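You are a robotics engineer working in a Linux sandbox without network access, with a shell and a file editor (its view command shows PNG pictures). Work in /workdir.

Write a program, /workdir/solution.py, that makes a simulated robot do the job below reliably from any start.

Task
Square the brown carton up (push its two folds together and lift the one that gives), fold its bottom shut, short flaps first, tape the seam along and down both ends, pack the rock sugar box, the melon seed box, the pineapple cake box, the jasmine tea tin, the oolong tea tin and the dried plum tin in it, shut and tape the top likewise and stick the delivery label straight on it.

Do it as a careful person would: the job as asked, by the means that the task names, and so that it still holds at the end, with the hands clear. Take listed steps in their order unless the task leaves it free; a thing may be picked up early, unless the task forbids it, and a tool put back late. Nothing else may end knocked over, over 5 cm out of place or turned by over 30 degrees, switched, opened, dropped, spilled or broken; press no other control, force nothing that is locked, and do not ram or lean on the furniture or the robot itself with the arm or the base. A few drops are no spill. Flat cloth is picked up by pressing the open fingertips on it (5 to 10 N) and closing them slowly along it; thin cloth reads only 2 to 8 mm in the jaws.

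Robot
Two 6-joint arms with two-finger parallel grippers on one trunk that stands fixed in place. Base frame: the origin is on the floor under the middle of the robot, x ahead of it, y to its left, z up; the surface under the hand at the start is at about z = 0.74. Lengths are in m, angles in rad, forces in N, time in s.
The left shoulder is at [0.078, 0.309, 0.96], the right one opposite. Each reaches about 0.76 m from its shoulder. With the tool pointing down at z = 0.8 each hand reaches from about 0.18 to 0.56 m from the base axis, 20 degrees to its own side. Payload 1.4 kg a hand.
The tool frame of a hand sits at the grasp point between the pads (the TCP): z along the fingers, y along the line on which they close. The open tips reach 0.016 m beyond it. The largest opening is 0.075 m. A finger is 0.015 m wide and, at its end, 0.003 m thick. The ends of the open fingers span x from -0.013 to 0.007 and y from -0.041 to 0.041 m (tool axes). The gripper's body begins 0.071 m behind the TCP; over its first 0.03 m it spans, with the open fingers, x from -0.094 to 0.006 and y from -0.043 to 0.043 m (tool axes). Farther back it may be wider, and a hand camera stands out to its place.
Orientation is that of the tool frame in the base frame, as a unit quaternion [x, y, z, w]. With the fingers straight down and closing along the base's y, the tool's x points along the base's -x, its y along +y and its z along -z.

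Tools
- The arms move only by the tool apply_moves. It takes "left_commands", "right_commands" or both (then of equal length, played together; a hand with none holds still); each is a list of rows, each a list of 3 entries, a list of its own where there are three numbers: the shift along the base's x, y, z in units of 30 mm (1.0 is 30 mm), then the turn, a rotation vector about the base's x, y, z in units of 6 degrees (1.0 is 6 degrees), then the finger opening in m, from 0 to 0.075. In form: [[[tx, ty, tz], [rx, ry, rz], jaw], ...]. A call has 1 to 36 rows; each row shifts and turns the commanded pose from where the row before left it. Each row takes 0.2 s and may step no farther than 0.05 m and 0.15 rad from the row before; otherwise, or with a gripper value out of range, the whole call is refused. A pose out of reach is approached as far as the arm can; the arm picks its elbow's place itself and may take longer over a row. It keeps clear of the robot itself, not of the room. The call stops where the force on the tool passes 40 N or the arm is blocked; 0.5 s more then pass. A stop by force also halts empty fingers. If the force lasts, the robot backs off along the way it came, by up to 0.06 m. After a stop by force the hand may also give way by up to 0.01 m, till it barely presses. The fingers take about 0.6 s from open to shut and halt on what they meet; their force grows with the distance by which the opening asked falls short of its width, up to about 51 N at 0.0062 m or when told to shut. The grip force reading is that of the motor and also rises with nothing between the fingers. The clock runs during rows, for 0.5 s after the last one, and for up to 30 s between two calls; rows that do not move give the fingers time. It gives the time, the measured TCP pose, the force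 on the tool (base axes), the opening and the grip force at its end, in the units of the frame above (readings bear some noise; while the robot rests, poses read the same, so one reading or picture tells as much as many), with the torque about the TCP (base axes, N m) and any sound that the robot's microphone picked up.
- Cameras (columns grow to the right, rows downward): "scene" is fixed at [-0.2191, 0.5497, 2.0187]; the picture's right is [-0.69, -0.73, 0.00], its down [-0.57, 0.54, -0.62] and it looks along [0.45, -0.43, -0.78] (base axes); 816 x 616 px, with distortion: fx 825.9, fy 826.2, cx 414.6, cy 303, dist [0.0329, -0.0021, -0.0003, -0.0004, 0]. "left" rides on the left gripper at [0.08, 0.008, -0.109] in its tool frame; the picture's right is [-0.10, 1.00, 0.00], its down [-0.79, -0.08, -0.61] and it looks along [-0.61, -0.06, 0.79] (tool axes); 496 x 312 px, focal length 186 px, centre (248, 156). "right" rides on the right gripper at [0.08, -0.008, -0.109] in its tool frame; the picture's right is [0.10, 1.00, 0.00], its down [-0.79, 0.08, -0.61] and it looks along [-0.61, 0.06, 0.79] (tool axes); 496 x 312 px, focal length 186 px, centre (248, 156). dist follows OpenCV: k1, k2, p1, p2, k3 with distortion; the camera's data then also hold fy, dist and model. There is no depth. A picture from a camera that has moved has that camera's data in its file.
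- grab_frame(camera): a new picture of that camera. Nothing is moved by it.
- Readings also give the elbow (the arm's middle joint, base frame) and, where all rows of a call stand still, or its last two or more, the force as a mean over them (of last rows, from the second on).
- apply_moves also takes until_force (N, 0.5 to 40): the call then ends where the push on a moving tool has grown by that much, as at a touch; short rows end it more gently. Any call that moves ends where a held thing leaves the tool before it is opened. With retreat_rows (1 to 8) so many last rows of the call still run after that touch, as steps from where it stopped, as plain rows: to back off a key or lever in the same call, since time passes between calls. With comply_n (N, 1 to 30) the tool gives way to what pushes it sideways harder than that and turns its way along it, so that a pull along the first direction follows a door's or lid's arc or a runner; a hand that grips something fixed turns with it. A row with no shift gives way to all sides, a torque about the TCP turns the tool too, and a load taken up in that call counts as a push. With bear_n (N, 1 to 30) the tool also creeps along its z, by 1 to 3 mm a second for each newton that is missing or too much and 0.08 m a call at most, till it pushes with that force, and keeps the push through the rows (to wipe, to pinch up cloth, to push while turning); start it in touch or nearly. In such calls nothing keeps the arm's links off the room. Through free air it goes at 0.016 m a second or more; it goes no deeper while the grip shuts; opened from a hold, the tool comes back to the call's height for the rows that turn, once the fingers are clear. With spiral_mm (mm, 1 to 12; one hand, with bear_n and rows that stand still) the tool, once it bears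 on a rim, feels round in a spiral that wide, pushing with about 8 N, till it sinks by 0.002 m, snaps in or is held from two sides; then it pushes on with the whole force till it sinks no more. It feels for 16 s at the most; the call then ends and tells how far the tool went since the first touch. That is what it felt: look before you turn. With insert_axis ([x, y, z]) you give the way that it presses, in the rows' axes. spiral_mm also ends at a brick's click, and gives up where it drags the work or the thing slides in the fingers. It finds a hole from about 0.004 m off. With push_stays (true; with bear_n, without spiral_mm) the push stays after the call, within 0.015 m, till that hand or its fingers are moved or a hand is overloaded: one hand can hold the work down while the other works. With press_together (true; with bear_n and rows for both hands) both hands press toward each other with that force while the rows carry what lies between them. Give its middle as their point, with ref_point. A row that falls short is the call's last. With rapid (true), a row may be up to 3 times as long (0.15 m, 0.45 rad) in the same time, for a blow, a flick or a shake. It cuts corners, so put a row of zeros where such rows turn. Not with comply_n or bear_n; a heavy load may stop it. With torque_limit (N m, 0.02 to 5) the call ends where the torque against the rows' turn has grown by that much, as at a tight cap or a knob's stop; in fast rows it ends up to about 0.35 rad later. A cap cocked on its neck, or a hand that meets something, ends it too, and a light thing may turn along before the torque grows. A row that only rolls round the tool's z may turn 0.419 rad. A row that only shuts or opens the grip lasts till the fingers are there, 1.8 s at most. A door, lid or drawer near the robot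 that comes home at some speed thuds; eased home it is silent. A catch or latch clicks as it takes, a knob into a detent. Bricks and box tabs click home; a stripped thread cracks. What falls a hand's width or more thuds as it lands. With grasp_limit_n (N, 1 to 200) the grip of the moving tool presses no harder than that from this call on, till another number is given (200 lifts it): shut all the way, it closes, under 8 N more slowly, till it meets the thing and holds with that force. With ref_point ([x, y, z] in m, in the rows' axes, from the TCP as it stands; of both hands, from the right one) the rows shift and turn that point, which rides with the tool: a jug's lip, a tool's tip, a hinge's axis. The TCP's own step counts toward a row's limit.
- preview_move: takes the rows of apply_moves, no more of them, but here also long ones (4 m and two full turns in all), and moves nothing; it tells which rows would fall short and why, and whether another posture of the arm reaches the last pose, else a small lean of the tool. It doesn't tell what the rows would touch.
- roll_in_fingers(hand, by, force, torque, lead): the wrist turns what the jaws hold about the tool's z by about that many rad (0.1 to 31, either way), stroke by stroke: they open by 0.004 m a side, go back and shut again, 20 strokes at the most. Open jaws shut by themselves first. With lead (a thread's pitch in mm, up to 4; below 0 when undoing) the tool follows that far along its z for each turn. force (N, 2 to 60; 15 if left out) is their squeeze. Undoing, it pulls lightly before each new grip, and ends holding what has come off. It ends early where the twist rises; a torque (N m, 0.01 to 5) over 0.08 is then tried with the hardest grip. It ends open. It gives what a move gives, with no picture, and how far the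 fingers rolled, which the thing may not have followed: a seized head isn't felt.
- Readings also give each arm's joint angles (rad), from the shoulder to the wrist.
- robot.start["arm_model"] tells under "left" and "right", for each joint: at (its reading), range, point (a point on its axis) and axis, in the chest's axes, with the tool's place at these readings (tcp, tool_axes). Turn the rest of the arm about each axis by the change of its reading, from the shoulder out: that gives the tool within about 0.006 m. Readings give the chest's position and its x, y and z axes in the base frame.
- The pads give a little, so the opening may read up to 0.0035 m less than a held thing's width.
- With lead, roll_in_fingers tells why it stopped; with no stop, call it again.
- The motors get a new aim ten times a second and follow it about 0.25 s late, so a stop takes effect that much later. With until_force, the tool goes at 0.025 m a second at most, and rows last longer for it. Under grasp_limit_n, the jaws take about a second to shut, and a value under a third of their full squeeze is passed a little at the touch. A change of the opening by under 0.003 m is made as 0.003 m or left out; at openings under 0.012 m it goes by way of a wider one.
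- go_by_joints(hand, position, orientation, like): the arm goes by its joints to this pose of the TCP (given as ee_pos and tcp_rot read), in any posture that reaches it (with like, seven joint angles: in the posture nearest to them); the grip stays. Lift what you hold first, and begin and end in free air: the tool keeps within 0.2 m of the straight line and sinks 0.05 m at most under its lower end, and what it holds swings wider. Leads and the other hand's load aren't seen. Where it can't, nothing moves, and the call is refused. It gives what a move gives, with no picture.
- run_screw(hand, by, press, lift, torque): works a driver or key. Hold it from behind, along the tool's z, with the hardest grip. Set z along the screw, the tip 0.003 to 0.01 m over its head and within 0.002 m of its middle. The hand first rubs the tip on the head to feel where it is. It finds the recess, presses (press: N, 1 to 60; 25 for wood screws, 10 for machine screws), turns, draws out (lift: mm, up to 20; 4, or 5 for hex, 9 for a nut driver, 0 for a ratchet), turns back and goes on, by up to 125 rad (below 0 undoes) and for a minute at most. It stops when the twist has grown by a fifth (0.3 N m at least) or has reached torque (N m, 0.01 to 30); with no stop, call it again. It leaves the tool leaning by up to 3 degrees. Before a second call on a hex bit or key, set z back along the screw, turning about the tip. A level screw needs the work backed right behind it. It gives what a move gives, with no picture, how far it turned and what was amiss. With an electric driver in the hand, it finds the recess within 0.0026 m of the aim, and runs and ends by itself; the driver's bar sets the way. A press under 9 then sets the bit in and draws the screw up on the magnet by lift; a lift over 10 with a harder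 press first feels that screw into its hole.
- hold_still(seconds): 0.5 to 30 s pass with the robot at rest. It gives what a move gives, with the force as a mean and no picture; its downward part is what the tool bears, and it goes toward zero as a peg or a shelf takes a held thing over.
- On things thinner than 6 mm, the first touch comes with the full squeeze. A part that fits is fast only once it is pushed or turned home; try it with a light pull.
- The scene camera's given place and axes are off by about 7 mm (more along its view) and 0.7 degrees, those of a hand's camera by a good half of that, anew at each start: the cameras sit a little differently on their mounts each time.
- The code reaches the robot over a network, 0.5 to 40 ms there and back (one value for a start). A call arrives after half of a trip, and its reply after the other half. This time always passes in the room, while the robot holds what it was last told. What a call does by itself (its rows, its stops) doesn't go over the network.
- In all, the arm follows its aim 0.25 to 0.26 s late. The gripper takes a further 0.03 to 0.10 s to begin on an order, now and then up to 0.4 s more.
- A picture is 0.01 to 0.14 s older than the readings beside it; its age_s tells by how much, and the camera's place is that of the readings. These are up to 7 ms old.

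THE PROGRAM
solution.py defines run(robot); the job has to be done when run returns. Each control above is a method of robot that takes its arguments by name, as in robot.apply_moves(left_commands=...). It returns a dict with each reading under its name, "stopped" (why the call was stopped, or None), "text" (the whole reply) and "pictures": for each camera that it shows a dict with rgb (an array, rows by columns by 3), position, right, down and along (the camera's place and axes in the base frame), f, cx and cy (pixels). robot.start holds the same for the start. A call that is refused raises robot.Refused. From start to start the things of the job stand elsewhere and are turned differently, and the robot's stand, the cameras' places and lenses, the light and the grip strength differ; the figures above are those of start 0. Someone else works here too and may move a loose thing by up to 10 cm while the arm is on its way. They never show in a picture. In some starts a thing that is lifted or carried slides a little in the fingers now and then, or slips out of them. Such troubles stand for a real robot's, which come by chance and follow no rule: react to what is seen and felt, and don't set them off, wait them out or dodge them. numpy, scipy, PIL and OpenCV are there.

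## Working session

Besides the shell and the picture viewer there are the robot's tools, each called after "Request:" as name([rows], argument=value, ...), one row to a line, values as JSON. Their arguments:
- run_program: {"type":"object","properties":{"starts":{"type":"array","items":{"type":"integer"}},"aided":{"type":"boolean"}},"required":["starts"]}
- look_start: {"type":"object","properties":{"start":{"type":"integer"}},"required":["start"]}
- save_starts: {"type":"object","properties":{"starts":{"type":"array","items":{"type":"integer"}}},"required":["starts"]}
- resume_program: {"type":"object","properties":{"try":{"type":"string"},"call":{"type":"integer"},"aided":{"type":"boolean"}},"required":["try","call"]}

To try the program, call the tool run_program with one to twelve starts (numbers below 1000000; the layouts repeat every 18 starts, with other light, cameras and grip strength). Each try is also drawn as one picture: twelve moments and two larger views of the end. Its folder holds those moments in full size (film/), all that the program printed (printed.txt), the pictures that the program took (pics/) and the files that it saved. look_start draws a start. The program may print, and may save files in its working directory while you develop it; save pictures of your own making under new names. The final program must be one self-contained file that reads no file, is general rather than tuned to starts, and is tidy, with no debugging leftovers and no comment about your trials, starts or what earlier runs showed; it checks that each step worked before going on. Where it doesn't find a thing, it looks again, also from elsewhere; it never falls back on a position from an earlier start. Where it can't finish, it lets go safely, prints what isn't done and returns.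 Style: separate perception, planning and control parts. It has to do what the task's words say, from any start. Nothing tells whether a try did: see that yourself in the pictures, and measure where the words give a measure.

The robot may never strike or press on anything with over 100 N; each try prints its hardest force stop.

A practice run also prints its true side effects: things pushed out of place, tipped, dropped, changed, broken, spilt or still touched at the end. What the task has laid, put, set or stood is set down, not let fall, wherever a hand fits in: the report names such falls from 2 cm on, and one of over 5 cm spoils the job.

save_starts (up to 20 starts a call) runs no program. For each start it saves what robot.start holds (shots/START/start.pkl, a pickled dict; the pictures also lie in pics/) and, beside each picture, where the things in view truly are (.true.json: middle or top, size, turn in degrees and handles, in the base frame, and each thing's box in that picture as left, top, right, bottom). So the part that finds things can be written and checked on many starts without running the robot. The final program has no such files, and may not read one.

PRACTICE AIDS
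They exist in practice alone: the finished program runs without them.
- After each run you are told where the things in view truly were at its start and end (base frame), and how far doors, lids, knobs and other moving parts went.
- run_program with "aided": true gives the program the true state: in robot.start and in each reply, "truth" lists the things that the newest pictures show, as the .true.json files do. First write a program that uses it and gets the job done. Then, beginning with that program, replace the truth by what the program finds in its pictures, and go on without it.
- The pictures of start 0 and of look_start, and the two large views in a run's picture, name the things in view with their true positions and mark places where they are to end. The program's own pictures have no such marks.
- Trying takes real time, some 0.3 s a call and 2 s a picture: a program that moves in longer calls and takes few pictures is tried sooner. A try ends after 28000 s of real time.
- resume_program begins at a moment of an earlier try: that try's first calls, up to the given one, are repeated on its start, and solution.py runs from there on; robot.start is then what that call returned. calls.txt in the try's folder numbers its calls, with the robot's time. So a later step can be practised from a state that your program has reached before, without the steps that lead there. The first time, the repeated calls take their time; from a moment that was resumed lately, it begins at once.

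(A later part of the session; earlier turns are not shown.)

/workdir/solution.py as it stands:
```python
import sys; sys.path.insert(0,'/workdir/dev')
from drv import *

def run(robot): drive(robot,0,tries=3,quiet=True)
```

```bash
cd /workdir; cat src/j_pack.py src/k_job.py
```

```text
# ======================================================================================
# The job: packing
# ======================================================================================

GOOD_GRIP = 12      # newtons


class Packing(Setting):
    def place_for_packing(self):
        def work(carton):
            return [(entering(carton, slot, FLOOR + 0.04 * (slot.below is not None)), carton) for slot in SLOTS]

        self.make_room(work, vec(0.41, -0.19, TABLE), -12, 24, 0.3)

    def free_spots(self, good):
        spots = np.array([[x, y, TABLE] for x in np.arange(0.26, 0.58, 0.02) for y in np.arange(-0.15, 0.25, 0.02)])
        room = np.min([block.distance(spots + 0.02 * Z) for block in blocks_of(self.others(good.name)) + self.fixtures]
                      + [self.table.room_at(spots)], axis=0)
        return sorted(spots[room > 0.06], key=lambda spot: norm(spot - vec(0.38, 0, TABLE)))

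    def next_carry(self):
        """The next good's way into its slot or, if none has one, to a spot from where it has."""
        slot = SLOTS[len(self.packed)]
        level = FLOOR if slot.below is None else FLOOR + self.packed[slot.below].size[2]
        planner = PackingPlanner(self.space, self.carton, slot, level)
        goods = [self.things[good.name] for good in GOODS if good.name in self.things]
        for kinds in slot.kinds:
            fitting = [good for good in goods if good.is_round in kinds]
            carry = max(map(planner.direct, fitting), key=lambda pair: pair[1], default=[None])[0] or next(
                filter(None, (planner.by_way_of(good, self.free_spots(good)) for good in fitting)), None)
            if carry:
                return carry
        raise Trouble('no way to pack the ' + ' or the '.join(good.name for good in goods))

    def take(self, carry):
        arms, hand, good = self.arms, carry.hand, carry.good
        above, grasp = carry.taking
        width = (width_across(good, grasp) - 0.006, width_across(good, grasp) + 0.004)
        self.perform([move(hand, grasp.shifted(0.02 * Z), exact=True), move(hand, grasp, speed=0.05, exact=True, slack=0.008)])
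        if not width[0] < arms.grip(hand, 0, GOOD_GRIP) < width[1]:
            raise Trouble(f'the {good.name} is not between the fingers')
        arms.load[hand] = held(good, grasp)
        self.perform([move(hand, replace(grasp, jaw=0).shifted(0.012 * Z), replace(above, jaw=0), rows=3, width=width)])
        return width

    def carry(self, carry):
        """Take a good and set it down; if its way is blocked, put it back."""
        arms, hand, name = self.arms, carry.hand, carry.good.name
        width = self.take(carry)
        del self.things[name]
        try:
            self.perform([reach(hand, carry.setting[0]),
                          *(move(hand, w, exact=True, width=width, slack=0.012) for w in carry.setting[:-1]),
                          move(hand, carry.setting[-1], speed=0.04, width=width, slack=0.018)])
        except Trouble:
            self.things[name] = carry.good
            if width[0] < arms.width(hand) < width[1]:
                self.draw_back(hand)
                self.travel(hand, replace(carry.taking[0], jaw=0), name)
                arms.go(hand, *(replace(w, jaw=0) for w in carry.taking), speed=0.05)
            raise
        arms.load[hand] = None
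        if carry.packs:
            self.packed.append(carry.result)
        else:
            self.things[name] = carry.result
        arms.grip(hand, carry.leaving[0].jaw)
        arms.go(hand, *carry.leaving[1:], speed=0.06)
        if carry.packs and not self.is_there(carry.result):
            self.things[name] = self.packed.pop()
            raise Trouble(f'the {name} is not to be seen in the carton')

    def pack_one(self):
        """Make one carry. A good that is not where it was planned for is planned for anew."""
        for _ in range(4):
            self.park()
            self.refresh()
            carry = self.next_carry()
            self.travel(carry.hand, carry.taking[0])
            seen = self.find(carry.good.name, carry.hand, from_here=True)
            seen = replace(seen, yaw=carry.good.yaw + (0 if seen.is_round else wrap(seen.yaw - carry.good.yaw, 180)))
            if norm(seen.place - carry.good.place) < 0.012 and abs(seen.yaw - carry.good.yaw) < 12 and norm(
                    self.arms.pose(carry.hand)[0] - carry.taking[0].p) < 0.03:
                return self.carry(replace(carry, good=seen, taking=[riding(w, carry.good, seen) for w in carry.taking]))
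        raise Trouble('the goods do not stay where they are seen')

    def pack(self):
        self.attempt(self.place_for_packing)
        for _ in range(4 * len(GOODS)):
            if len(self.packed) < len(GOODS):
                self.attempt(self.pack_one)
        if len(self.packed) < len(GOODS):
            raise Trouble('the goods are not all packed')
        for hand in SIDE:
            self.arms.grip(hand, OPEN, 200)
        self.attempt(self.inspect)


# ======================================================================================
# The job: the label, and the whole
# ======================================================================================

class Job(Packing):
    def label_planner(self):
        """A planner that keeps the carton off the label, but lets the fingers come near it."""
        planner, feeder = self.planner(), self.things['feeder']
        planner.blocks = blocks_of([*self.others('carton', 'feeder'), replace(feeder, loaded=False)]) + self.fixtures
        return planner

    def place_for_label(self):
        """Put the carton where the label can be laid on it; returns the hand and its roll that take the label there."""
        feeder = self.things['feeder']
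        for hand, roll in ((RIGHT, -90), (RIGHT, 90), (LEFT, -90), (LEFT, 90)):
            def work(carton):
                return [(taking_label(feeder, hand, roll), carton), (laying_label(carton, feeder, hand, roll), carton)]

            if self.planner('feeder', 'carton').choose(taking_label(feeder, hand, roll), feeder, 0.15)[0]:
                with contextlib.suppress(NoRoom):
                    self.make_room(work, vec(0.39, -0.1 - 0.12 * SIDE[hand], TABLE), -90 + 28 * SIDE[hand], 28, 0.3,
                                   self.label_planner())
                    return hand, roll
        raise Trouble('no way to bring the label to the carton')

    def lay_label(self):
        self.find('feeder', RIGHT)
        self.park()
        hand, roll = self.place_for_label()
        feeder = self.find('feeder', hand)
        self.park()
        self.manoeuvre(taking_label(feeder, hand, roll), 'take the label', 'feeder')
        self.things['feeder'] = replace(feeder, loaded=False)
        legs, _ = self.planner().choose(laying_label(self.carton, feeder, hand, roll), self.carton, -0.5)
        if legs is None:
            raise Trouble('no way to lay the label')
        self.perform(legs[:1])
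        if (colour_share(self.eyes.look(SCENE), feeder.label().top_spots(), 'white', self.others()) or 0) > 0.7:
            raise Trouble('the label is still on the feeder')
        self.perform(legs[1:])

    def see_label(self):
        views = []
        for view in self.views_of(self.carton.tape_spots()[0][0]):
            views.append(view)
            label = find_label(self.carton, views)
            if label is not None:
                return label
        raise Trouble('the label is not to be seen on the carton')

    def stick_label(self):
        feeder = self.things['feeder']
        if feeder.loaded or self.is_there(feeder.label()):
            self.things['feeder'] = replace(feeder, loaded=True)
            self.lay_label()
        self.manoeuvre(smoothing(self.see_label()), 'rub the label down')
        carton = self.inspect()
        label = self.see_label()
        over = np.abs((label.solids()[0].block().corners() - carton.place) @ carton.axes()).max(axis=0)
        if abs(wrap(label.yaw - carton.yaw, 180)) > 8 or over[0] > HALF_LENGTH + 0.005 or over[1] > HALF_WIDTH + 0.005:
            print('The label does not lie quite straight on the top.')

    def let_go(self):
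        """Draw both hands back and park them, as far as that can be done."""
        for hand in SIDE:
            with contextlib.suppress(Trouble):
                self.back_off(hand)
        for hand in SIDE:
            with contextlib.suppress(Trouble):
                self.park(hand)


def run(robot):
    job = Job(robot)
    steps = [('find the things', job.survey),
             ('square the carton up', job.square_up),
             ('stand it bottom up', job.stand_up),
             ('fold the short bottom flaps', job.fold_short_flaps),
             ('shut and tape the bottom', job.tape),
             ('turn the carton over', job.turn_over),
             ('pack the goods', job.pack),
             ('fold the short top flaps', job.fold_short_flaps),
             ('shut and tape the top', job.tape),
             ('put the tape gun back', job.put_gun_home),
             ('stick the label on', job.stick_label)]
    for done, (_, step) in enumerate(steps):
        try:
            job.attempt(step)
        except Trouble as trouble:
            print(f'Stopped: {trouble}. Not done: ' + ', '.join(what for what, _ in steps[done:]) + '.')
            break
    job.let_go()
```

```bash
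cd /workdir; cat src/h_work.py; cat dev/dry.py dev/dryall.py dev/go.sh
```

```text
# ======================================================================================
# The job: looking and getting about
# ======================================================================================

NAMES = ['carton', 'gun', 'feeder'] + [good.name for good in GOODS]
BEFORE_LOOKING = [standing_block(vec(0.5, -0.1), (0.9, 1.6, 0.09)), standing_block(vec(0.9, -0.3), (0.5, 1.2, 0.33)),
                  standing_block(vec(0.6, -0.9), (0.9, 0.5, 0.17))]


class Workplace:
    """The robot with what it knows of the things around it."""

    def __init__(self, robot):
        self.arms = Arms(robot)
        self.eyes = Eyes(self.arms)
        self.things, self.packed = {}, []
        self.shapes = []        # those that the carton has gone through since it was last seen
        self.table, self.fixtures, self.gun_home = None, BEFORE_LOOKING, None
        scene = View.of(robot.start['pictures'][SCENE])
        self.scene_camera = scene.position
        self.parked = {hand: parking_posture(self.arms.arm[hand], scene, self.fixtures) for hand in SIDE}

    @property
    def carton(self):
        return self.things['carton']

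    def others(self, *names):
        return [thing for name, thing in self.things.items() if name not in names]

    def space(self, hand, *without, extra=(), alone=False):
        """What a hand has to keep clear of, leaving out the named things."""
        return Space(self.arms.arm[hand], blocks_of([*self.others(*without), *extra]) + self.fixtures,
                     None if alone else self.arms.balls(OTHER[hand]), self.arms.load[hand])

    def travel_to(self, hand, q, jaw, *without):
        self.arms.by_joints(hand, plan_travel(self.space(hand, *without), self.arms.joints(hand), q, jaw), jaw)

    def travel(self, hand, waypoint, *without):
        self.travel_to(hand, self.arms.arm[hand].joints(waypoint.p, waypoint.R)[0], waypoint.jaw, *without)

    def park(self, *hands):
        for hand in hands or SIDE:
            if norm(self.arms.joints(hand) - self.parked[hand]) > 0.15:
                self.travel_to(hand, self.parked[hand], self.arms.command[hand][2])

    def planner(self, name='carton', *without):
        """A planner for work on the named thing that begins with the arms parked."""
        return Planner(self.arms.arm, self.parked, self.arms.load,
                       blocks_of(self.others(name, *without)) + self.fixtures, self.table)

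    def perform(self, legs, name='carton'):
        """Go through the legs of a manoeuvre, checking after each that the hands did as planned."""
        arms = self.arms
        for leg in legs:
            if leg.after and name == 'carton':
                self.shapes += [self.carton, *passing(self.carton, leg.after)]
            ends = {hand: chain[-1] for hand, chain in leg.chains.items()}
            if leg.speed:
                arms.follow(leg.speed, leg.rows, **leg.chains)
            if leg.exact or leg.level:
                arms.settle(ends, leg.level)
            for hand, waypoint in ends.items():
                if not leg.speed:
                    self.travel(hand, waypoint)
                if norm(arms.pose(hand)[0] - waypoint.p) > leg.slack:
                    raise Trouble(f'the {hand} hand is not where it should be')
                if leg.width and not leg.width[0] < arms.width(hand) < leg.width[1]:
                    raise Slipped(f'the {hand} hand does not hold what it should')
            if leg.sound and not arms.heard(leg.sound):
                raise Trouble('the tape does not come off the roll')
            if leg.hold:
                arms.wait(leg.hold)
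            if leg.after:
                self.things[name] = leg.after

    def manoeuvre(self, options, what, name='carton'):
        legs, _ = self.planner(name).choose(options, self.things[name])
        if legs is None:
            raise Trouble(f'no way to {what}')
        self.perform(legs, name)

    def inspect(self, *guesses, looks=1):
        """See how the carton stands: as believed or as one of the guesses. Both hands must be free."""
        carton, others, views = self.things['carton'], self.others('carton'), []
        target = carton.hull().middle
        for hand in (RIGHT, LEFT):
            self.park(OTHER[hand])
            q = watching(self.space(hand), target, self.scene_camera, self.arms.joints(hand))
            self.travel_to(hand, self.parked[hand] if q is None else q, OPEN)
            views += [self.eyes.look(hand), self.eyes.look(SCENE)]
            found = find_carton([carton, *guesses], views, others) if len(views) >= 2 * looks else None
            if found is not None:
                self.things['carton'], self.shapes = found, []
                self.park(hand)
                return found
        raise Trouble('the carton is not to be seen as it should be')

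    def shoot_from(self, hand, q):
        self.travel_to(hand, q, OPEN)
        return self.eyes.shoot(hand)

    def find(self, name, hand, from_here=False):
        """Find a thing anew with a free hand's camera and the scene camera, and failing that from elsewhere."""
        thing, others, views = self.things[name], self.others(name), []
        target = thing.place + 0.03 * Z
        first = None if from_here else watching(self.space(hand), target, self.scene_camera, self.arms.joints(hand))
        for turn_of_looking in range(4):
            if turn_of_looking:
                self.park(hand)
                hand = OTHER[hand] if self.arms.load[OTHER[hand]] is None else hand
                views.append(self.eyes.look(SCENE))
                first = next(reversed(varied_viewpoints(self.space(hand), [target] * turn_of_looking)), None)
            if first is not None:
                self.travel_to(hand, first, OPEN)
            views += [self.eyes.look(hand)] + [self.eyes.look(SCENE) for _ in range(not turn_of_looking)]
            found = find_again(thing, views, others)
            if found is not None:
                self.things[name] = found
                return found
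        raise Trouble(f'the {name} is not to be seen')

    def views_of(self, spots, facing=Z):
        """Views of spots on a face, one after the other: the scene camera's, then those of the free hands."""
        self.park()
        yield self.eyes.look(SCENE)
        options = facing_viewpoints({hand: self.space(hand) for hand in SIDE}, spots, facing, self.others())
        for hand, q in options[:1] + options[len(options) // 3:][:1]:
            self.travel_to(hand, q, OPEN)
            view = self.eyes.look(hand)
            self.park(hand)
            yield view

    def is_there(self, good):
        """Whether the top of a good, or the label, shows its colour where it is believed to be."""
        spots = good.top_spots()
        shares = (colour_share(view, spots, good.colour, self.others()) for view in self.views_of(spots))
        return any(share is not None and share > 0.25 for share in shares)

    def refresh(self):
        """Notice, in a picture of the whole table, which things have been moved."""
        view = self.eyes.look(SCENE)
        for name, thing in list(self.things.items()):
            outline = Outline(view, thing.solids() + hiding(self.others(name)), 3)
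            if name != 'carton' and len(outline.pixels) > 10 and outline.share() < SURE:
                self.things[name] = find_again(thing, [view], self.others(name)) or thing

    def draw_back(self, hand):
        """Stop pushing, and draw the hand with what it holds back from whatever it is at."""
        arms = self.arms
        arms.relax(hand)
        space, here = self.space(hand), arms.here(hand)
        if space.clearance(arms.joints(hand), arms.width(hand)) < 0.02:
            ways = [[here.shifted(t * way) for t in (0.3, 0.6, 1)] for up in (0.07, 0.12, 0.2, 0.03)
                    for way in (up * Z, up * Z - 0.04 * here.R[:, 2], -up * here.R[:, 2])]
            arms.go(hand, *max(ways, key=lambda way: sum(min(0.3, merit(space, [w], True)) for w in way)), speed=0.06)

    def back_off(self, hand):
        """Let go, and draw the hand back."""
        arms = self.arms
        arms.load[hand] = None
        if arms.command[hand][2] == 0 and arms.width(hand) > 0.001:
            arms.go(hand, arms.here(hand, jaw=min(OPEN, arms.width(hand) + 0.02)), speed=0.03, rows=6)
        self.draw_back(hand)

    def attempt(self, step, *arguments, tries=4):
        """Do a step; after trouble, draw back, look again and go on from what is seen."""
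        for left in reversed(range(tries)):
            try:
                if left < tries - 1:
                    self.recover()
                return step(*arguments)
            except Trouble as trouble:
                if not left:
                    raise
                print(f'Trying again: {trouble}.')

    def recover(self):
        for hand in SIDE:
            self.back_off(hand)
        self.park()
        if self.things:
            self.refresh()
            self.inspect(*self.shapes, looks=2 if self.shapes else 1)

    def survey(self):
        """Find all the things, and learn how the arms and cameras truly stand."""
        self.park()
        shots = [self.eyes.shoot(SCENE)]
        known = find_on_table([shots[0].view], {})
        if 'carton' not in known:
            raise Trouble('the carton is not to be seen')
        carton = known['carton'].place
        goods = np.mean([known[g.name].place for g in GOODS if g.name in known] + [carton + vec(0.05, 0.33, 0)], axis=0)
        gun = known['gun'].place if 'gun' in known else carton + vec(0.04, -0.33, 0)
        feeder = known['feeder'].place if 'feeder' in known else carton + vec(0.22, 0.1, 0)
        between = (goods + carton) / 2
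        targets = {LEFT: [goods, between, goods - 0.1 * X, (goods + feeder) / 2, between, goods + 0.1 * X, between],
                   RIGHT: [gun, (gun + carton) / 2, gun, between, (feeder + carton) / 2, between, goods]}
        for hand in SIDE:
            shots += [self.shoot_from(hand, q) for q in varied_viewpoints(self.space(hand), targets[hand])]
            self.park(hand)
        for _ in range(2):
            calibration, known, agreed = calibrate(shots, known)
            views = [calibration.view(shot) for shot in shots]
            known = find_on_table(views, confirmed(known, views))
        if min(agreed[hand] for hand in SIDE) < 4:
            raise Trouble('the cameras do not agree with each other')
        missing = [name for name in NAMES if name not in known]
        if missing:
            raise Trouble('not to be seen: ' + ', '.join(missing))
        self.eyes.adopt(calibration)
        self.things, self.table = known, TableMap(views, known.values())
        self.fixtures, self.gun_home = self.table.blocks(), known['gun']


"""run steps offline with perfect arms and eyes"""
from drv import *
def dry(w,log=None):
    a=w.arms; w.ratings=[]
    def put(h,q,jaw):
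        p,M=ideal_pose(h,q); a.reply.update({h+'_ee_pos':p,h+'_tcp_rot':Rotation.from_matrix(M).as_quat(),h+'_joint angles':np.insert(q,2,0),h+'_width':jaw}); a.command[h]=(p,M,jaw)
    def follow(speed=0,rows=0,**chains):
        for h,c in chains.items():
            for x in c: a._command_for(h,x)
            put(h,a.arm[h].joints(c[-1].p,c[-1].R)[0],c[-1].jaw)
    a.follow=follow; a.by_joints=lambda h,qs,jaw:put(h,qs[-1],jaw); a.settle=a.wait=lambda *x:None; a.heard=lambda s:True
    perform=w.perform
    w.perform=lambda legs,*n:perform([replace(l,width=None) for l in legs],*n); w.attempt=lambda f,*x,**k:f(*x)
    def take(c):
        w.ratings.append(c.hand[0]+' '+c.good.name.split()[0]+'>'*c.packs); a.load[c.hand]=held(c.good,c.taking[1]); a.go(c.hand,replace(c.taking[0],jaw=0)); return (0,1)
    w.take=take
    def inspect(*g,**k): w.park(); return w.things['carton']
    w.inspect=inspect; w.find=lambda n,*x,**k:w.things[n]; w.refresh=lambda:None
    w.is_taped=lambda:True; w.is_there=lambda g:g.name!='label'; w.see_label=lambda:label_on(w.carton,-1); w.eyes.look=lambda c:None; full.colour_share=lambda *a:0
    m=w.manoeuvre
    def man(options,what,name='carton'):
        options=list(options); c=w.things[name]; r=w.planner(name).choose(options,c)[1]; w.ratings.append(f'{what}@{c.place[0]:.2f},{c.place[1]:.2f},{c.yaw:.0f}={r:.1f}'.replace('the ','').replace('0.','.')); m(options,what,name)
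    def grip(h,jaw,limit=None): put(h,a.joints(h),jaw); return jaw
    a.grip=grip
    w.manoeuvre=man
    return w
ALL='square_up stand_up fold_short_flaps tape turn_over pack fold_short_flaps tape put_gun_home stick_label'.split()
def load(path):
    if not path.isdigit(): return oload(path.replace('@','087_start'))
    import off; w=off.world(int(path)); w.shapes=[]; w.gun_home=w.things['gun']; return w
def play(path,steps,quiet=False):
    w=dry(load(path)); t0=time.process_time()
    try:
        for s in steps or ALL: n,*x=s.split(); getattr(w,n)(*x)
    except Trouble as e: w.ratings.append(f'TROUBLE {e} in {s} '+' < '.join(f.name for f in traceback.extract_tb(e.__traceback__)[:1:-1] if 'full' in f.filename))
    low=lambda r:'TROUBLE' in r or '=' in r and float(r.split('=')[1])<0.25
    print(path,'; '.join(r for r in w.ratings if not quiet or low(r)),f'| n {len(w.ratings)} cpu {time.process_time()-t0:.0f}',flush=True); return w
def one(s): play(str(s),[],True)
if __name__=='__main__':
    if sys.argv[1]=='all':
        import multiprocessing; multiprocessing.Pool(2).map(one,[int(x) for x in sys.argv[2:]] or range(18),1)
    else: play(sys.argv[1],sys.argv[2:])
"""dry runs of real surveys: dryall.py [-v] starts"""
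from dry import *
import glob
def ck(s): return sorted(glob.glob(f'/workdir/runs/*_start{s}/0.pkl'))[-1][14:-4]
def go(s):
    try: play(ck(s),[],'-v' not in sys.argv)
    except Exception: print(s,traceback.format_exc()[-500:])
if __name__=='__main__':
    import multiprocessing; multiprocessing.Pool(2).map(go,[int(x) for x in sys.argv[1:] if x!='-v'] or [s for s in range(19,37) if glob.glob(f'/workdir/runs/*_start{s}/0.pkl')],1)
#!/bin/bash
# go.sh "python args of drive"  -> writes solution.py
cd /workdir; python3 dev/build.py
cat > solution.py <<F
import sys; sys.path.insert(0,'/workdir/dev')
from drv import *
$2
def run(robot): drive(robot,$1)
F
python3 -c "import solution"
```

```bash
cd /workdir; cat src/f0_plan.py src/i_setup.py
```

```text
# ======================================================================================
# Planning: manoeuvres and where to do them
# ======================================================================================

class NoRoom(Trouble):
    """No place of the carton suits some work."""


@dataclass
class Leg:
    """A part of a manoeuvre: waypoints by hand, for one hand or for both in step."""
    chains: dict
    speed: float = 0.08     # 0 for any free way to the waypoint
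    rows: int = 1           # at least so many to each waypoint
    exact: bool = False     # what friction leaves of the error is taken out at its end
    level: bool = False     # the same for hands that slide a thing over the table
    hold: float = 0.0       # seconds to stay at its end
    width: tuple = None     # the opening has to end between these
    slack: float = 0.04     # the hands have to end this near to their waypoints
    sound: str = None       # what has to be heard during it
    after: object = None    # how the thing that is worked on stands at its end
    swept: tuple = ()       # blocks that have to be clear of the other things
    comfort: float = 1.0    # it is rated no higher than this


def reach(hand, waypoint):
    return Leg({hand: [waypoint]}, 0)


def move(hand, *waypoints, **details):
    return Leg({hand: list(waypoints)}, **details)


def both(*pairs, **details):
    return Leg({hand: [pair[hand] for pair in pairs] for hand in SIDE}, **details)


def pinch_card(hand, waypoint):
    return move(hand, replace(waypoint, jaw=0), rows=4, width=(0.0005, 0.007))


def release(hand, waypoint, **details):
    return move(hand, waypoint, rows=3, **details)


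class Planner:
    """Rates manoeuvres with a thing, given the arms, their postures and loads, and the other things."""

    def __init__(self, arms, postures, loads, blocks, table):
        self.arms, self.loads, self.blocks, self.table = arms, loads, blocks, table
        self.resting = {hand: arms[hand].balls(postures[hand], OPEN, loads[hand]) for hand in SIDE}
        self.rim = np.vstack([block.rim() for block in blocks + ROBOT_BODY])
        self.rim = self.rim[(self.rim[:, 2] > TABLE - 0.01) & (self.rim[:, 0] < 0.85)]

    def room_for(self, *blocks):
        return min(block.distance(self.rim).min() for block in blocks)

    def footing(self, carton):
        """How safely the carton stands there: on the table and clear of the other things."""
        hull = carton.hull()
        stands_on = carton.place + (hull.corners() - hull.middle) * (0.5 if carton.lying else 1.0)
        return min(self.room_for(hull), self.table.room_at(stands_on).min()) / 0.025

    def rate(self, legs, thing, floor=0.0):
        """How comfortable a manoeuvre is, in joint room and clearance; the rating stops once it is under floor."""
        worst = min([leg.comfort for leg in legs] + [self.room_for(*leg.swept) / 0.02 for leg in legs if leg.swept])
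        for leg in legs:
            for hand, chain in leg.chains.items():
                for waypoint in chain:
                    if worst < floor:
                        return worst
                    worst = min(worst, self.arms[hand].aims(waypoint, self.loads[hand])[1] / 0.3)
        balls, commanded, work = dict(self.resting), dict(self.resting), blocks_of([thing])
        for leg in legs:
            later = work if leg.after is None else blocks_of([leg.after])
            spaces = {hand: Space(self.arms[hand], self.blocks + work * (leg.speed == 0), None, self.loads[hand],
                                  work if later is work else ()) for hand in leg.chains}
            for waypoints in zip(*leg.chains.values()):
                for (hand, space), w in zip(spaces.items(), waypoints):
                    if worst < floor:
                        return worst
                    q = space.arm.joints(w.p, w.R)[0]
                    space.others, balls[hand] = balls[OTHER[hand]], space.arm.balls(q, w.jaw, space.load)
                    worst = min(worst, space.clearance(q, w.jaw, leg.speed == 0) / 0.02)
                    commanded[hand] = balls[hand]
                    if norm(w.force) > 4:
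                        commanded[hand] = space.arm.balls(space.arm.aims(w, space.load)[0], w.jaw)
                        worst = min(worst, allowed(commanded[hand], commanded[OTHER[hand]]) / 0.012)
            work = later
        return worst

    def choose(self, options, thing, floor=0.0, enough=0.6):
        """The first way that is comfortable enough or else the best, and its rating; None if none is above floor."""
        best = None
        for legs in options:
            rating = self.rate(legs, thing, floor)
            if rating > floor:
                best, floor = legs, rating
                if rating >= enough:
                    break
        return best, floor

    def station(self, carton, place, yaw, leeway, work, enough=0.5):
        """Where the carton should stand for some work: where it is, or else as near to a place and yaw as is comfortable.

        work(carton) gives each manoeuvre that is to be done there as its options and the carton at its start.
        """
        stations = [replace(carton, place=vec(x, y, TABLE), yaw=yaw + spin) for x in np.arange(0.24, 0.58, 0.015)
                    for y in np.arange(-0.36, 0.06, 0.015) for spin in np.arange(-leeway, leeway + 1, leeway / 4)]
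        stations.sort(key=lambda c: norm(c.place - place) + 0.003 * abs(c.yaw - yaw))
        best, floor = None, 0.0
        for station in [carton] + stations:
            rating = self.footing(station)
            for options, start in work(station) if rating > floor + 0.05 else ():
                legs, found = self.choose(options, start, floor + 0.05, min(rating, enough))
                rating = min(rating, found if legs else -1)
                if legs is None:
                    break
            if rating > floor + 0.05:
                best, floor = station, rating + 0.1 * (station is carton)
                if floor >= enough:
                    break
        if best is None:
            raise NoRoom('there is no room to work on the carton')
        return best

    def route(self, carton, goal):
        """The places to slide the carton to, one after the other, so as to bring it to a goal."""
        def rating(a, b, floor):
            return self.choose(shifting(a, moved_to(a, b)), a, floor, 0.25)[1]

        best, floor = [goal], rating(carton, goal, 0.0)
        stops = [replace(carton, place=(carton.place + goal.place) / 2 + vec(x, y, 0), yaw=carton.yaw + t * (goal.yaw - carton.yaw))
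                 for x in np.arange(-0.09, 0.04, 0.03) for y in np.arange(-0.09, 0.07, 0.03) for t in (0.5, 0.2, 0.8)]
        for stop in sorted(stops, key=lambda c: norm(c.place - carton.place) + norm(c.place - goal.place)):
            if floor < 0.2 and self.footing(stop) > floor + 0.05:
                found = rating(carton, stop, floor)
                found = min(found, rating(stop, goal, floor)) if found > floor else floor
                if found > floor:
                    best, floor = [stop, goal], found
        return best


# ======================================================================================
# The job: setting the carton up, shutting and taping it
# ======================================================================================

MIDDLE = vec(0.39, -0.14, TABLE)        # where both hands work well on the carton
TAPING_PLACE = vec(0.44, -0.14, TABLE)
FOLDED = {LEFT: 72, RIGHT: 45, FAR: 33, NEAR: 33}   # a flap that rests at this angle is folded well enough


class Setting(Workplace):
    """The steps that are done to the carton. Each goes on from what is seen, so that it can be tried again."""

    def make_room(self, work, place, yaw, leeway, enough, planner=None):
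        """Slide the carton to where some work is comfortable, and on from there if it ends too far off."""
        for share in (1, 0.6, 0.3):
            station = (planner or self.planner()).station(self.carton, place, yaw, leeway, work, share * enough)
            if station is self.carton:
                return
            for goal in self.planner().route(self.carton, station):
                self.manoeuvre(shifting(self.carton, moved_to(self.carton, goal)), 'move the carton')
                self.inspect()

    def square_up(self):
        if self.carton.lying and self.carton.shear < 68:
            self.make_room(lambda c: [(squaring(c), c)], MIDDLE - 0.02 * Y, -96, 20, 0.4)
            self.manoeuvre(squaring(self.carton), 'square the carton up')
            if self.inspect(*self.shapes).shear < 68:
                raise Trouble('the carton is not square yet')

    def roll(self):
        self.make_room(lambda c: [(rolling(c), c)], MIDDLE, -88, 20, 0.35)
        before = self.carton
        self.manoeuvre(rolling(before), 'roll the carton')
        if self.inspect(before).lying == before.lying:
            raise Trouble('the carton has not rolled')

    def stand_up(self):
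        if self.carton.lying:
            self.square_up()
            self.roll()

    def turn_over(self):
        while self.carton.lying or not self.carton.taped:
            self.roll()

    def fold_short_flaps(self):
        """Goods under the right flap keep it from being bent in as far as the left one."""
        farthest = {RIGHT: 92 if self.packed else 135, LEFT: 135}
        due = [side for side in farthest if self.carton.flaps[side] < FOLDED[side]]
        for i, side in enumerate(due):
            self.make_room(lambda c: [(folding_short(c, later, farthest[later]), c) for later in due[i:]],
                           MIDDLE + 0.03 * Y, -88, 25, 0.2 if i else 0.35)
            self.manoeuvre(folding_short(self.carton, side, farthest[side]), f'fold the {side} flap')
            if self.inspect().flaps[side] < FOLDED[side]:
                raise Trouble(f'the {side} flap has sprung back')

    def fold_long_flaps(self):
        due = [side for side in (FAR, NEAR) if self.carton.flaps[side] < FOLDED[side]]
        for i, side in enumerate(due):
            self.make_room(lambda c: [(folding_long(c, later), c) for later in due[i:]], TAPING_PLACE, -55, 32,
                           0.2 if i else 0.35)
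            self.manoeuvre(folding_long(self.carton, side), f'fold the {side} flap')
            if self.inspect().flaps[side] < FOLDED[side]:
                raise Trouble(f'the {side} flap has sprung back')

    def slide_gun(self, goal):
        self.manoeuvre(nudging_gun(self.things['gun'], goal), 'turn the tape gun', 'gun')
        self.park(RIGHT)
        self.find('gun', RIGHT)

    def take_gun(self):
        """Take the gun up for taping; returns how it lay."""
        arms = self.arms
        staging = gun_staging(self.planner('gun'), self.find('gun', RIGHT))
        if staging is not self.things['gun']:
            self.slide_gun(staging)
        self.manoeuvre(taking_gun(self.things['gun']), 'take the tape gun', 'gun')
        grasp, arms.load[RIGHT] = arms.here(RIGHT), TAPING_GRIP.load()
        self.perform([move(RIGHT, grasp.shifted(0.01 * Z), grasp.shifted(0.06 * Z), rows=4, width=HANDLE_WIDTH)])
        return self.things.pop('gun')

    def put_gun_down(self, gun):
        arms, down = self.arms, TAPING_GRIP.waypoint(*gun.pose())
        self.park(LEFT)
        self.perform([reach(RIGHT, down.shifted(0.06 * Z)), move(RIGHT, down.shifted(0.012 * Z), rows=4, exact=True),
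                      move(RIGHT, down.shifted(0.002 * Z), rows=4)])
        arms.load[RIGHT], self.things['gun'] = None, gun
        self.perform([move(RIGHT, down, rows=4), release(RIGHT, replace(down, jaw=0.05)),
                      move(RIGHT, down.shifted(0.085 * Z, jaw=0.05))])

    def is_taped(self):
        """Whether tape shows all along the seam and down both ends."""
        for spots, facing in self.carton.tape_spots():
            covered = np.zeros(len(spots), bool)
            for view in self.views_of(spots, facing):
                covered |= tape_shown(view, self.carton, spots, facing)
                if covered.all():
                    break
            if covered.mean() < 0.8:
                return False
        return True

    def tape(self):
        if self.carton.is_shut() and self.is_taped():
            return
        self.fold_long_flaps()
        planner = self.planner('carton', 'gun')
        planner.loads = {LEFT: None, RIGHT: TAPING_GRIP.load()}
        self.make_room(lambda c: [(taping(c, TAPING_GRIP), c)], TAPING_PLACE, -46, 18, 0.45, planner)
        gun = self.take_gun()
        try:
            self.arms.heard('snap')
            self.manoeuvre(taping(self.carton, TAPING_GRIP), 'tape the seam')
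            if not self.arms.heard('snap'):
                raise Trouble('the tape is not cut')
        except Trouble:
            self.draw_back(RIGHT)
            self.back_off(LEFT)
            raise
        finally:
            self.put_gun_down(gun)
        if not self.inspect(self.carton.with_flaps(near=55, far=55)).is_shut() or not self.is_taped():
            raise Trouble('the seam is not taped')

    def put_gun_home(self):
        gun, home = self.find('gun', RIGHT), self.gun_home
        if norm(gun.place - home.place) > 0.025 or abs(wrap(gun.yaw - home.yaw)) > 18:
            self.slide_gun(home)
```

```bash
cd /workdir; cat dev/off.py | head -60; cat dev/layouts.py | head -30; sed -n 1,80p dev/h.py
```

```text
"""offline workplaces for the 18 layouts, from the start pictures and the truth"""
from layouts import *
import os
def make(s):
    st=pickle.load(open(f'/workdir/shots/{s}/start.pkl','rb'))
    class R: start=st
    a=Arms(R); e=Eyes(a); a.picture=lambda c: st['pictures'][c]
    T=truth(s); views=[e.look(c) for c in (SCENE,LEFT,RIGHT)]
    has='brown carton' in T; T.setdefault('brown carton',dict(centre=[0,0,0],yaw=0)); k=truth_things(T)
    if not has: del k['carton']
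    k=find_on_table(views[:1],k); miss=[n for n in NAMES if n not in k]
    t=TableMap(views,k.values())
    if miss: print(s,'missing',miss)
    return k,t
def world(s):
    f=f'/tmp/world{s}.pkl'
    if not os.path.exists(f): pickle.dump(make(s),open(f,'wb'))
    k,t=pickle.load(open(f,'rb')); return fake(k,None,t)
def planner(w,*without):
    return Planner(w.arms.arm,w.parked,w.arms.load,blocks_of(w.others('carton',*without))+w.fixtures,w.table)
def plot(w,extra=(),label=''):
    res=0.004; im=np.zeros((190,300,3),np.uint8)
    def px(p): return (int(150-(p[1]+0.15)/res),int(100-(p[0]-0.5)/res))
    for i,j in zip(*np.nonzero(w.table.top)):
        p=w.table.LOW+0.01*vec(i,j); cv2.circle(im,px(p),2,(70,70,70),-1)
    def d(b,c): cv2.polylines(im,[cv2.convexHull(np.array([px(p) for p in b.rim()]))],True,c,1)
    for b in w.fixtures: d(b,(0,0,200))
    for b in blocks_of(w.others('carton')): d(b,(0,255,255))
    if 'carton' in w.things: d(w.things['carton'].hull(),(150,150,150))
    for b,c in zip(extra,[(0,255,0),(255,128,0),(255,0,255),(255,255,255),(0,128,255)]*5):
        if b is not None: d(b,c)
    for h in SIDE: cv2.circle(im,px(arm_base(h)+0.1*X),3,(255,255,255))
    cv2.putText(im,label,(2,12),0,0.4,(255,255,255),1); return im
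if __name__=='__main__':
    import viz
    viz.sheet([plot(world(s),label=str(s)) for s in range(18)],5)
from cal import *
import json,glob
def truth(s):
    T={}
    for f in glob.glob(f'/workdir/shots/{s}/pics/*.true.json'):
        for t in json.load(open(f))['things']: T[t['name']]=t
    return T
if __name__=='__main__':
  for s in range(18):
    T=truth(s); row=''
    for g in GOODS:
        if g.name not in T: row+='     -      '; continue
        p=at_height(T[g.name]['centre'],TABLE+0.025); out=[]
        for h in SIDE:
            az=azimuth(p-arm_base(h)); ok=[k for k in range(20,111,2) if Arm(h).joints(p,aim(az,k))[1]>0.05]; out.append(max(ok+[0]))
        row+=f' {g.name[:3]} {out[0]:3d},{out[1]:3d}'
    print(s,row)
"""experiment harness on top of full.py"""
import sys,pickle,time
sys.path.insert(0,'/workdir/dev')
from full import *
import full
np.set_printoptions(precision=3,suppress=True,linewidth=170)
class Rec:
    def __init__(s,robot,n=0,truth=None):
        s._r=robot; s.n=n; s.start=robot.start; s.Refused=robot.Refused; s.T=truth or {}; s._note(robot.start)
    def _note(s,r):
        for t in r.get('truth',[]): s.T[t['name']]=t
    def __getattr__(s,k):
        f=getattr(s._r,k)
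        def g(**a):
            s.n+=1; r=f(**a); s._note(r); return r
        return g
def state(a,names='FBF BBF LBF RBF LW'):
    t=a.robot.T; s=''
    for k,v in t.items():
        if k.startswith('brown carton ') and 'now' in v:
            n=''.join(w[0] for w in k.split()[2:]).upper()
            if n in names.split(): s+=f" {n}={v['now']:.0f}"
    c=t['brown carton']; return f"{c['centre']} yaw {c['yaw']} tilt {c['tilt']}{s}"
def save(a,name,**v):
    d=dict(n=a.robot.n,T=a.robot.T,command=a.command,load=a.load,arm=a.arm,v=v)
    pickle.dump(d,open(name+'.pkl','wb')); print('CHECKPOINT',name,'call',a.robot.n)
def load(robot,path):
    d=pickle.load(open('/workdir/runs/'+path+'.pkl','rb')); a=Arms(Rec(robot,d['n'],d['T'])); a.command=d['command']; a.load=d['load']; a.arm=d.get('arm',a.arm)
    return a,type('V',(),d['v'])
def space(a,hand,blocks=()): return Space(a.arm[hand],blocks,a.balls(OTHER[hand]),a.load[hand])
def travel(a,hand,w,blocks=()):
    q1,room=a.arm[hand].joints(w.p,w.R)
    if room<0: raise Trouble(f'unreachable {q1}')
    a.by_joints(hand,plan_travel(space(a,hand,blocks),a.joints(hand),q1,w.jaw),w.jaw)
def park(a,hand,blocks=(),jaw=OPEN): travel(a,hand,Waypoint(*a.arm[hand].pose(PARKED),jaw),blocks)
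def grab(a,c): return a.picture(c)
def things(a):
    return [standing_block(t['centre'],t['size'],t['yaw']) for k,t in a.robot.T.items() if k.endswith((' box',' tin'))]
def wsave(w,name,**v):
    a=w.arms; d={k:x for k,x in w.__dict__.items() if k not in('arms','eyes','v')}
    pickle.dump(dict(n=a.robot.n,T=a.robot.T,command=a.command,load=a.load,cal=w.eyes.calibration,gains=w.eyes.gains,d=d,v=v),open(name+'.pkl','wb')); print('CHECKPOINT',name,'call',a.robot.n)
def wload(robot,path,cls=None):
    d=pickle.load(open('/workdir/runs/'+path+'.pkl','rb')); cls=cls or getattr(full,'Job',Workplace); w=cls.__new__(cls)
    w.arms=Arms(Rec(robot,d['n'],d['T'])); w.eyes=Eyes(w.arms); w.eyes.adopt(d['cal']); w.eyes.gains=d['gains']; w.arms.command=d['command']; w.arms.load=d['load']; w.__dict__.update(d['d']); w.v=type('V',(),d['v'])
    return w
def fake(things,cal=None,table=None,fixtures=None,q=None):
    """offline workplace with arms at given joints"""
    class R: pass
    r=R(); r.start={}; q=q or {h:PARKED for h in SIDE}
    for h in SIDE:
        p,M=ideal_pose(h,q[h]); r.start.update({h+'_ee_pos':p,h+'_tcp_rot':Rotation.from_matrix(M).as_quat(),h+'_joint angles':np.insert(q[h],2,0),h+'_width':OPEN})
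    w=Job.__new__(Job); w.arms=Arms(r); w.eyes=Eyes(w.arms); w.eyes.adopt(cal or Calibration()); w.things=dict(things); w.table=table; w.fixtures=fixtures if fixtures is not None else table.blocks(); w.parked=q; w.packed=[]
    return w
def oload(path):
    d=pickle.load(open('/workdir/runs/'+path+'.pkl','rb')); w=fake(d['d']['things'],d['cal'],d['d']['table'],q=d['d']['parked']); w.__dict__.update(d['d']); w.T=d['T']; return w
def why(space,w,fingers=True):
    q,room=space.arm.joints(w.p,w.R); b=space.arm.balls(q,w.jaw,space.load)[0 if fingers else TIP_BALLS:-4]
    g=box_distance((b[None,:,:3]-space.middles[:,None])@space.axes,space.halves[:,None],space.rounds)-b[:,3]; i,j=np.unravel_index(g.argmin(),g.shape)
    return f'room {room:.2f} q {np.degrees(q).round()} clr {space.clearance(q,w.jaw,fingers):.3f} block {space.middles[i]} {g.min():.3f} ball {j-len(b)} table {(b[:,2]-b[:,3]).min()-TABLE:.3f}'
import traceback
def watch(w):
    """keep every view with the things as then believed"""
    w.eyes.seen=[]; shoot=w.eyes.shoot
    def sh(c):
        s=shoot(c); v=w.eyes.calibration.view(s)
        w.eyes.seen.append((w.arms.robot.n,c,replace(v,rgb=v.rgb.astype(np.float16)),dict(w.things),dict(w.arms.robot.T))); del w.eyes.seen[:-24]; return s
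    w.eyes.shoot=sh
def dump(w): pickle.dump(w.eyes.seen,open('views.pkl','wb'))
def views(run):
    return [(n,c,replace(v,rgb=v.rgb.astype(np.float32)),th,T) for n,c,v,th,T in pickle.load(open(f'/workdir/runs/{run}/views.pkl','rb'))]
def session(robot,path,body):
    w=wload(robot,path); watch(w)
    try: body(w,w.arms)
    except Trouble as e: print('TROUBLE',e,'|',' < '.join(f'{f.name}:{f.lineno}' for f in traceback.extract_tb(e.__traceback__)[:0:-1]),'call',w.arms.robot.n)
    finally: dump(w)
def diag(P,legs,carton,lim=0.5):
    balls,cm,work=dict(P.resting),dict(P.resting),blocks_of([carton])
    for i,leg in enumerate(legs):
        later=work if leg.after is None else blocks_of([leg.after]); bad={}
        if leg.swept and P.room_for(*leg.swept)/0.02<lim: print(' leg',i,'swept',round(P.room_for(*leg.swept),3))
```

```bash
cd /workdir; cat src/e_travel.py
```

```text
# ======================================================================================
# Planning: free ways
# ======================================================================================

ROBOT_BODY = [standing_block(vec(0, 0), (0.31, 0.82, 0.9), foot=0), replace(MAST, half=MAST.half + 0.01), HEAD]
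PARKED = vec(-0.55, -0.35, 1.55, 1.3, math.pi / 2, 0)
TRAVEL_MARGIN = 0.03


class Trouble(Exception):
    """A step didn't go as it should."""


def apart(balls, others):
    return (np.linalg.norm(balls[:, None, :3] - others[:, :3], axis=-1) - balls[:, 3:] - others[:, 3]).min()


def allowed(balls, others):
    """How far a commanded posture is from being refused for coming near the robot's trunk or its other arm."""
    balls = balls[:-4]
    return min((ROBOT_BODY[0].distance(balls[:, :3]) - balls[:, 3]).min() - 0.014, apart(balls, others) + 0.008)


class Space:
    """What one arm has to keep clear of; its fingers and its load may touch the work."""

    def __init__(self, arm, blocks, others=None, load=None, work=()):
        self.arm, self.others, self.load, self.work = arm, others, load, len(work)
        blocks = [*work, *blocks, *ROBOT_BODY]
        self.middles = np.array([b.middle for b in blocks])
        self.halves = np.array([b.half for b in blocks])
        self.axes = np.array([b.axes for b in blocks])
        self.rounds = np.array([[b.is_round] for b in blocks])

    def clearance(self, q, jaw, fingers=True):
        """Least distance of the arm from anything; the fingers may be left out where they are to touch."""
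        balls = self.arm.balls(q, jaw, self.load)[:-4]
        points, radii = balls[:, :3], balls[:, 3]
        gaps = box_distance((points[None] - self.middles[:, None]) @ self.axes, self.halves[:, None], self.rounds) - radii
        gaps[:self.work, :BOTH_FINGERS] = gaps[:self.work, BOTH_FINGERS + len(PALM_BALLS):-9] = 1
        least = min(gaps[:, 0 if fingers else TIP_BALLS:].min(), (points[:, 2] - radii)[0 if fingers else TIP_BALLS:].min() - TABLE)
        least = min(least, (np.linalg.norm(points[:-3] - arm_base(self.arm.hand), axis=1) - radii[:-3]).min() - 0.082)
        return least if self.others is None else min(least, apart(balls, self.others))


def plan_travel(space, start, goal, jaw):
    """Joint postures from start to goal, with clear straight joint moves between them."""
    arm = space.arm
    ends = [(q, space.clearance(q, jaw) - 0.003) for q in (start, goal)]

    def is_clear(q):
        needed = min(TRAVEL_MARGIN, *(c + 0.04 * np.abs(q - end).max() for end, c in ends))
        return space.clearance(q, jaw) >= needed

    def is_free(a, b):
        steps = int(np.abs((b - a) * vec(1, 1, 1, 0.6, 0.6, 0.5)).max() / 0.025) + 2
        order = sorted(range(1, steps), key=lambda i: -(i & -i))
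        return all(is_clear(a + (b - a) * i / steps) for i in order)

    if is_free(start, goal):
        return [start, goal]
    nodes = [start, goal, PARKED]
    for q in (start, goal):
        p, R = arm.pose(q)
        for back, up in ((0.04, 0), (0.08, 0), (0, 0.05), (0.04, 0.05), (0, 0.11), (0.08, 0.1), (0.04, 0.18)):
            via, room = arm.joints(p - back * R[:, 2] + up * Z, R)
            if room > 0.02:
                nodes.append(via)
        nodes += [q - vec(0, lift, 0, 0, 0, 0) for lift in (0.15, 0.35, 0.7)]
    chance = np.random.default_rng(0)
    blocked, free = {(0, 1), (1, 0)}, set()
    for spread in (0.0, 0.2, 0.35, 0.6):
        for _ in range(40 if spread else 0):
            q = start + (goal - start) * chance.choice([0, 1, chance.random()]) + chance.normal(0, spread, 6)
            nodes.append(np.clip(q - vec(0, spread, 0, 0, 0, 0), JOINT_MIN + 0.2, JOINT_MAX - 0.2))
        nodes[2:] = [q for q in nodes[2:] if is_clear(q) and arm.joints(*arm.pose(q))[1] > 0]
        for _ in range(400):
            way = shortest_way(nodes, blocked)
            if way is None:
                break
            for a, b in zip(way, way[1:]):
                if (a, b) not in free and not is_free(nodes[a], nodes[b]):
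                    blocked |= {(a, b), (b, a)}
                    break
                free.add((a, b))
            else:
                return [nodes[i] for i in way]
    raise Trouble(f'no free way for the {arm.hand} arm')


def shortest_way(nodes, blocked):
    """Indices of the shortest chain from node 0 to node 1 that uses no blocked pair."""
    nodes = np.array(nodes)
    lengths = np.linalg.norm(nodes[:, None] - nodes, axis=-1) + 0.1
    queue, done = [(0.0, 0.0, [0])], set()
    while queue:
        _, cost, way = heapq.heappop(queue)
        last = way[-1]
        if last == 1:
            return way
        if last not in done:
            done.add(last)
            for i in range(len(nodes)):
                if i not in done and (last, i) not in blocked:
                    total = cost + lengths[last, i]
                    heapq.heappush(queue, (total + lengths[i, 1], total, way + [i]))
    return None


def merit(space, waypoints, fingers=False):
    """How comfortable a chain of waypoints is, in joint room and clearance; below 0 it can't be done."""
    worst = 1.0
    for w in waypoints:
        worst = min(worst, space.arm.aims(w, space.load)[1] / 0.3)
        if worst < 0:
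            break
        worst = min(worst, space.clearance(space.arm.joints(w.p, w.R)[0], w.jaw, fingers) / 0.02)
    return worst


def best_of(options, score, what):
    """The option with the highest score; the first among equals."""
    top, best = max(((score(option), option) for option in options), key=lambda pair: pair[0])
    if top < 0:
        raise Trouble(f'no way to {what}')
    return best


# ======================================================================================
# Planning: viewpoints
# ======================================================================================

SIGHT = vec(-sin(20), 0, cos(20))       # a line of sight of a hand's camera that passes clear of the fingers


def viewpoints(space, target, distances, pitches, rolls=(0,), step=30):
    """Comfortable postures from which the hand's camera looks at a target."""
    ahead = azimuth(target - arm_base(space.arm.hand))
    for distance, pitch, roll, swing in itertools.product(distances, pitches, rolls, range(-90, 91, step)):
        R = aim(ahead + swing, pitch, roll)
        q, room = space.arm.joints(target - R @ (distance * SIGHT + CAMERA), R)
        if room > 0.12 and space.clearance(q, OPEN) > 0.025:
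            yield q


def parking_posture(arm, scene, blocks):
    """A folded posture in which the arm hides least of the table from the scene camera."""
    spots = scene.project(np.array(list(itertools.product(np.arange(0.25, 0.7, 0.03), np.arange(-0.6, 0.3, 0.03), [0.8]))))

    def score(q):
        view = replace(scene, hidden=np.zeros_like(scene.hidden))
        view.hide_balls(arm.balls(q, OPEN))
        return view.is_open(spots).mean() - 0.02 * norm(q - PARKED) if Space(arm, blocks).clearance(q, OPEN) > 0.03 else -1

    return best_of((PARKED + vec(swing, -back, 0.6 * back, 0, 0, 0) for swing in (0, -0.35, -0.7, 0.4, 0.8)
                    for back in (0, 0.4)), score, 'park')


def watching(space, target, scene, start):
    """A near posture that looks at a target from another side than the scene camera, and leaves it in its view."""
    to_scene = unit(scene - target)

    def score(q):
        balls = space.arm.balls(q, OPEN)
        off_line = np.linalg.norm(np.cross(balls[:, :3] - target, to_scene), axis=1) - balls[:, 3]
        p, R = space.arm.pose(q)
        return 10 * min(off_line.min(), 0.15) - max(0.5, unit(p + R @ CAMERA - target) @ to_scene) - 0.05 * norm(q - start)

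    return max(viewpoints(space, target, (0.3, 0.37), (50, 70, 90), (-40, 0, 40)), key=score, default=None)


def facing_viewpoints(spaces, spots, facing, things):
    """Hands and postures from which their cameras see spots on a face, the best first."""
    target, options = spots.mean(axis=0), []
    for hand, space in spaces.items():
        for q in viewpoints(space, target, (0.26, 0.33, 0.4), (35, 55, 75, 95, 110), (-45, 0, 45)):
            p, R = space.arm.pose(q)
            eye = p + R @ CAMERA
            score = in_sight(eye, spots, facing, things).mean() * min(0.8, unit(eye - target) @ facing)
            options += [(score - 0.3 * norm(eye - target), hand, q)] * int(score > 0)
    return [option[1:] for option in sorted(options, key=lambda option: -option[0])]


def varied_viewpoints(space, targets):
    """A posture for each target, as unlike each other as can be."""
    chosen = []
    for target in targets:
        options = list(viewpoints(space, target, (0.28, 0.36, 0.45), (15, 35, 55, 75, 95), (-90, -45, 0, 45, 90)))
        if options:
            def novelty(q):
                far = norm(space.arm.pose(q)[0] - target)
                return min([norm((q - other) * vec(2, 1, 1, 1, 1, 0.7)) for other in chosen] + [2.0]) - 4 * far
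            chosen.append(max(options, key=novelty))
    return chosen
```

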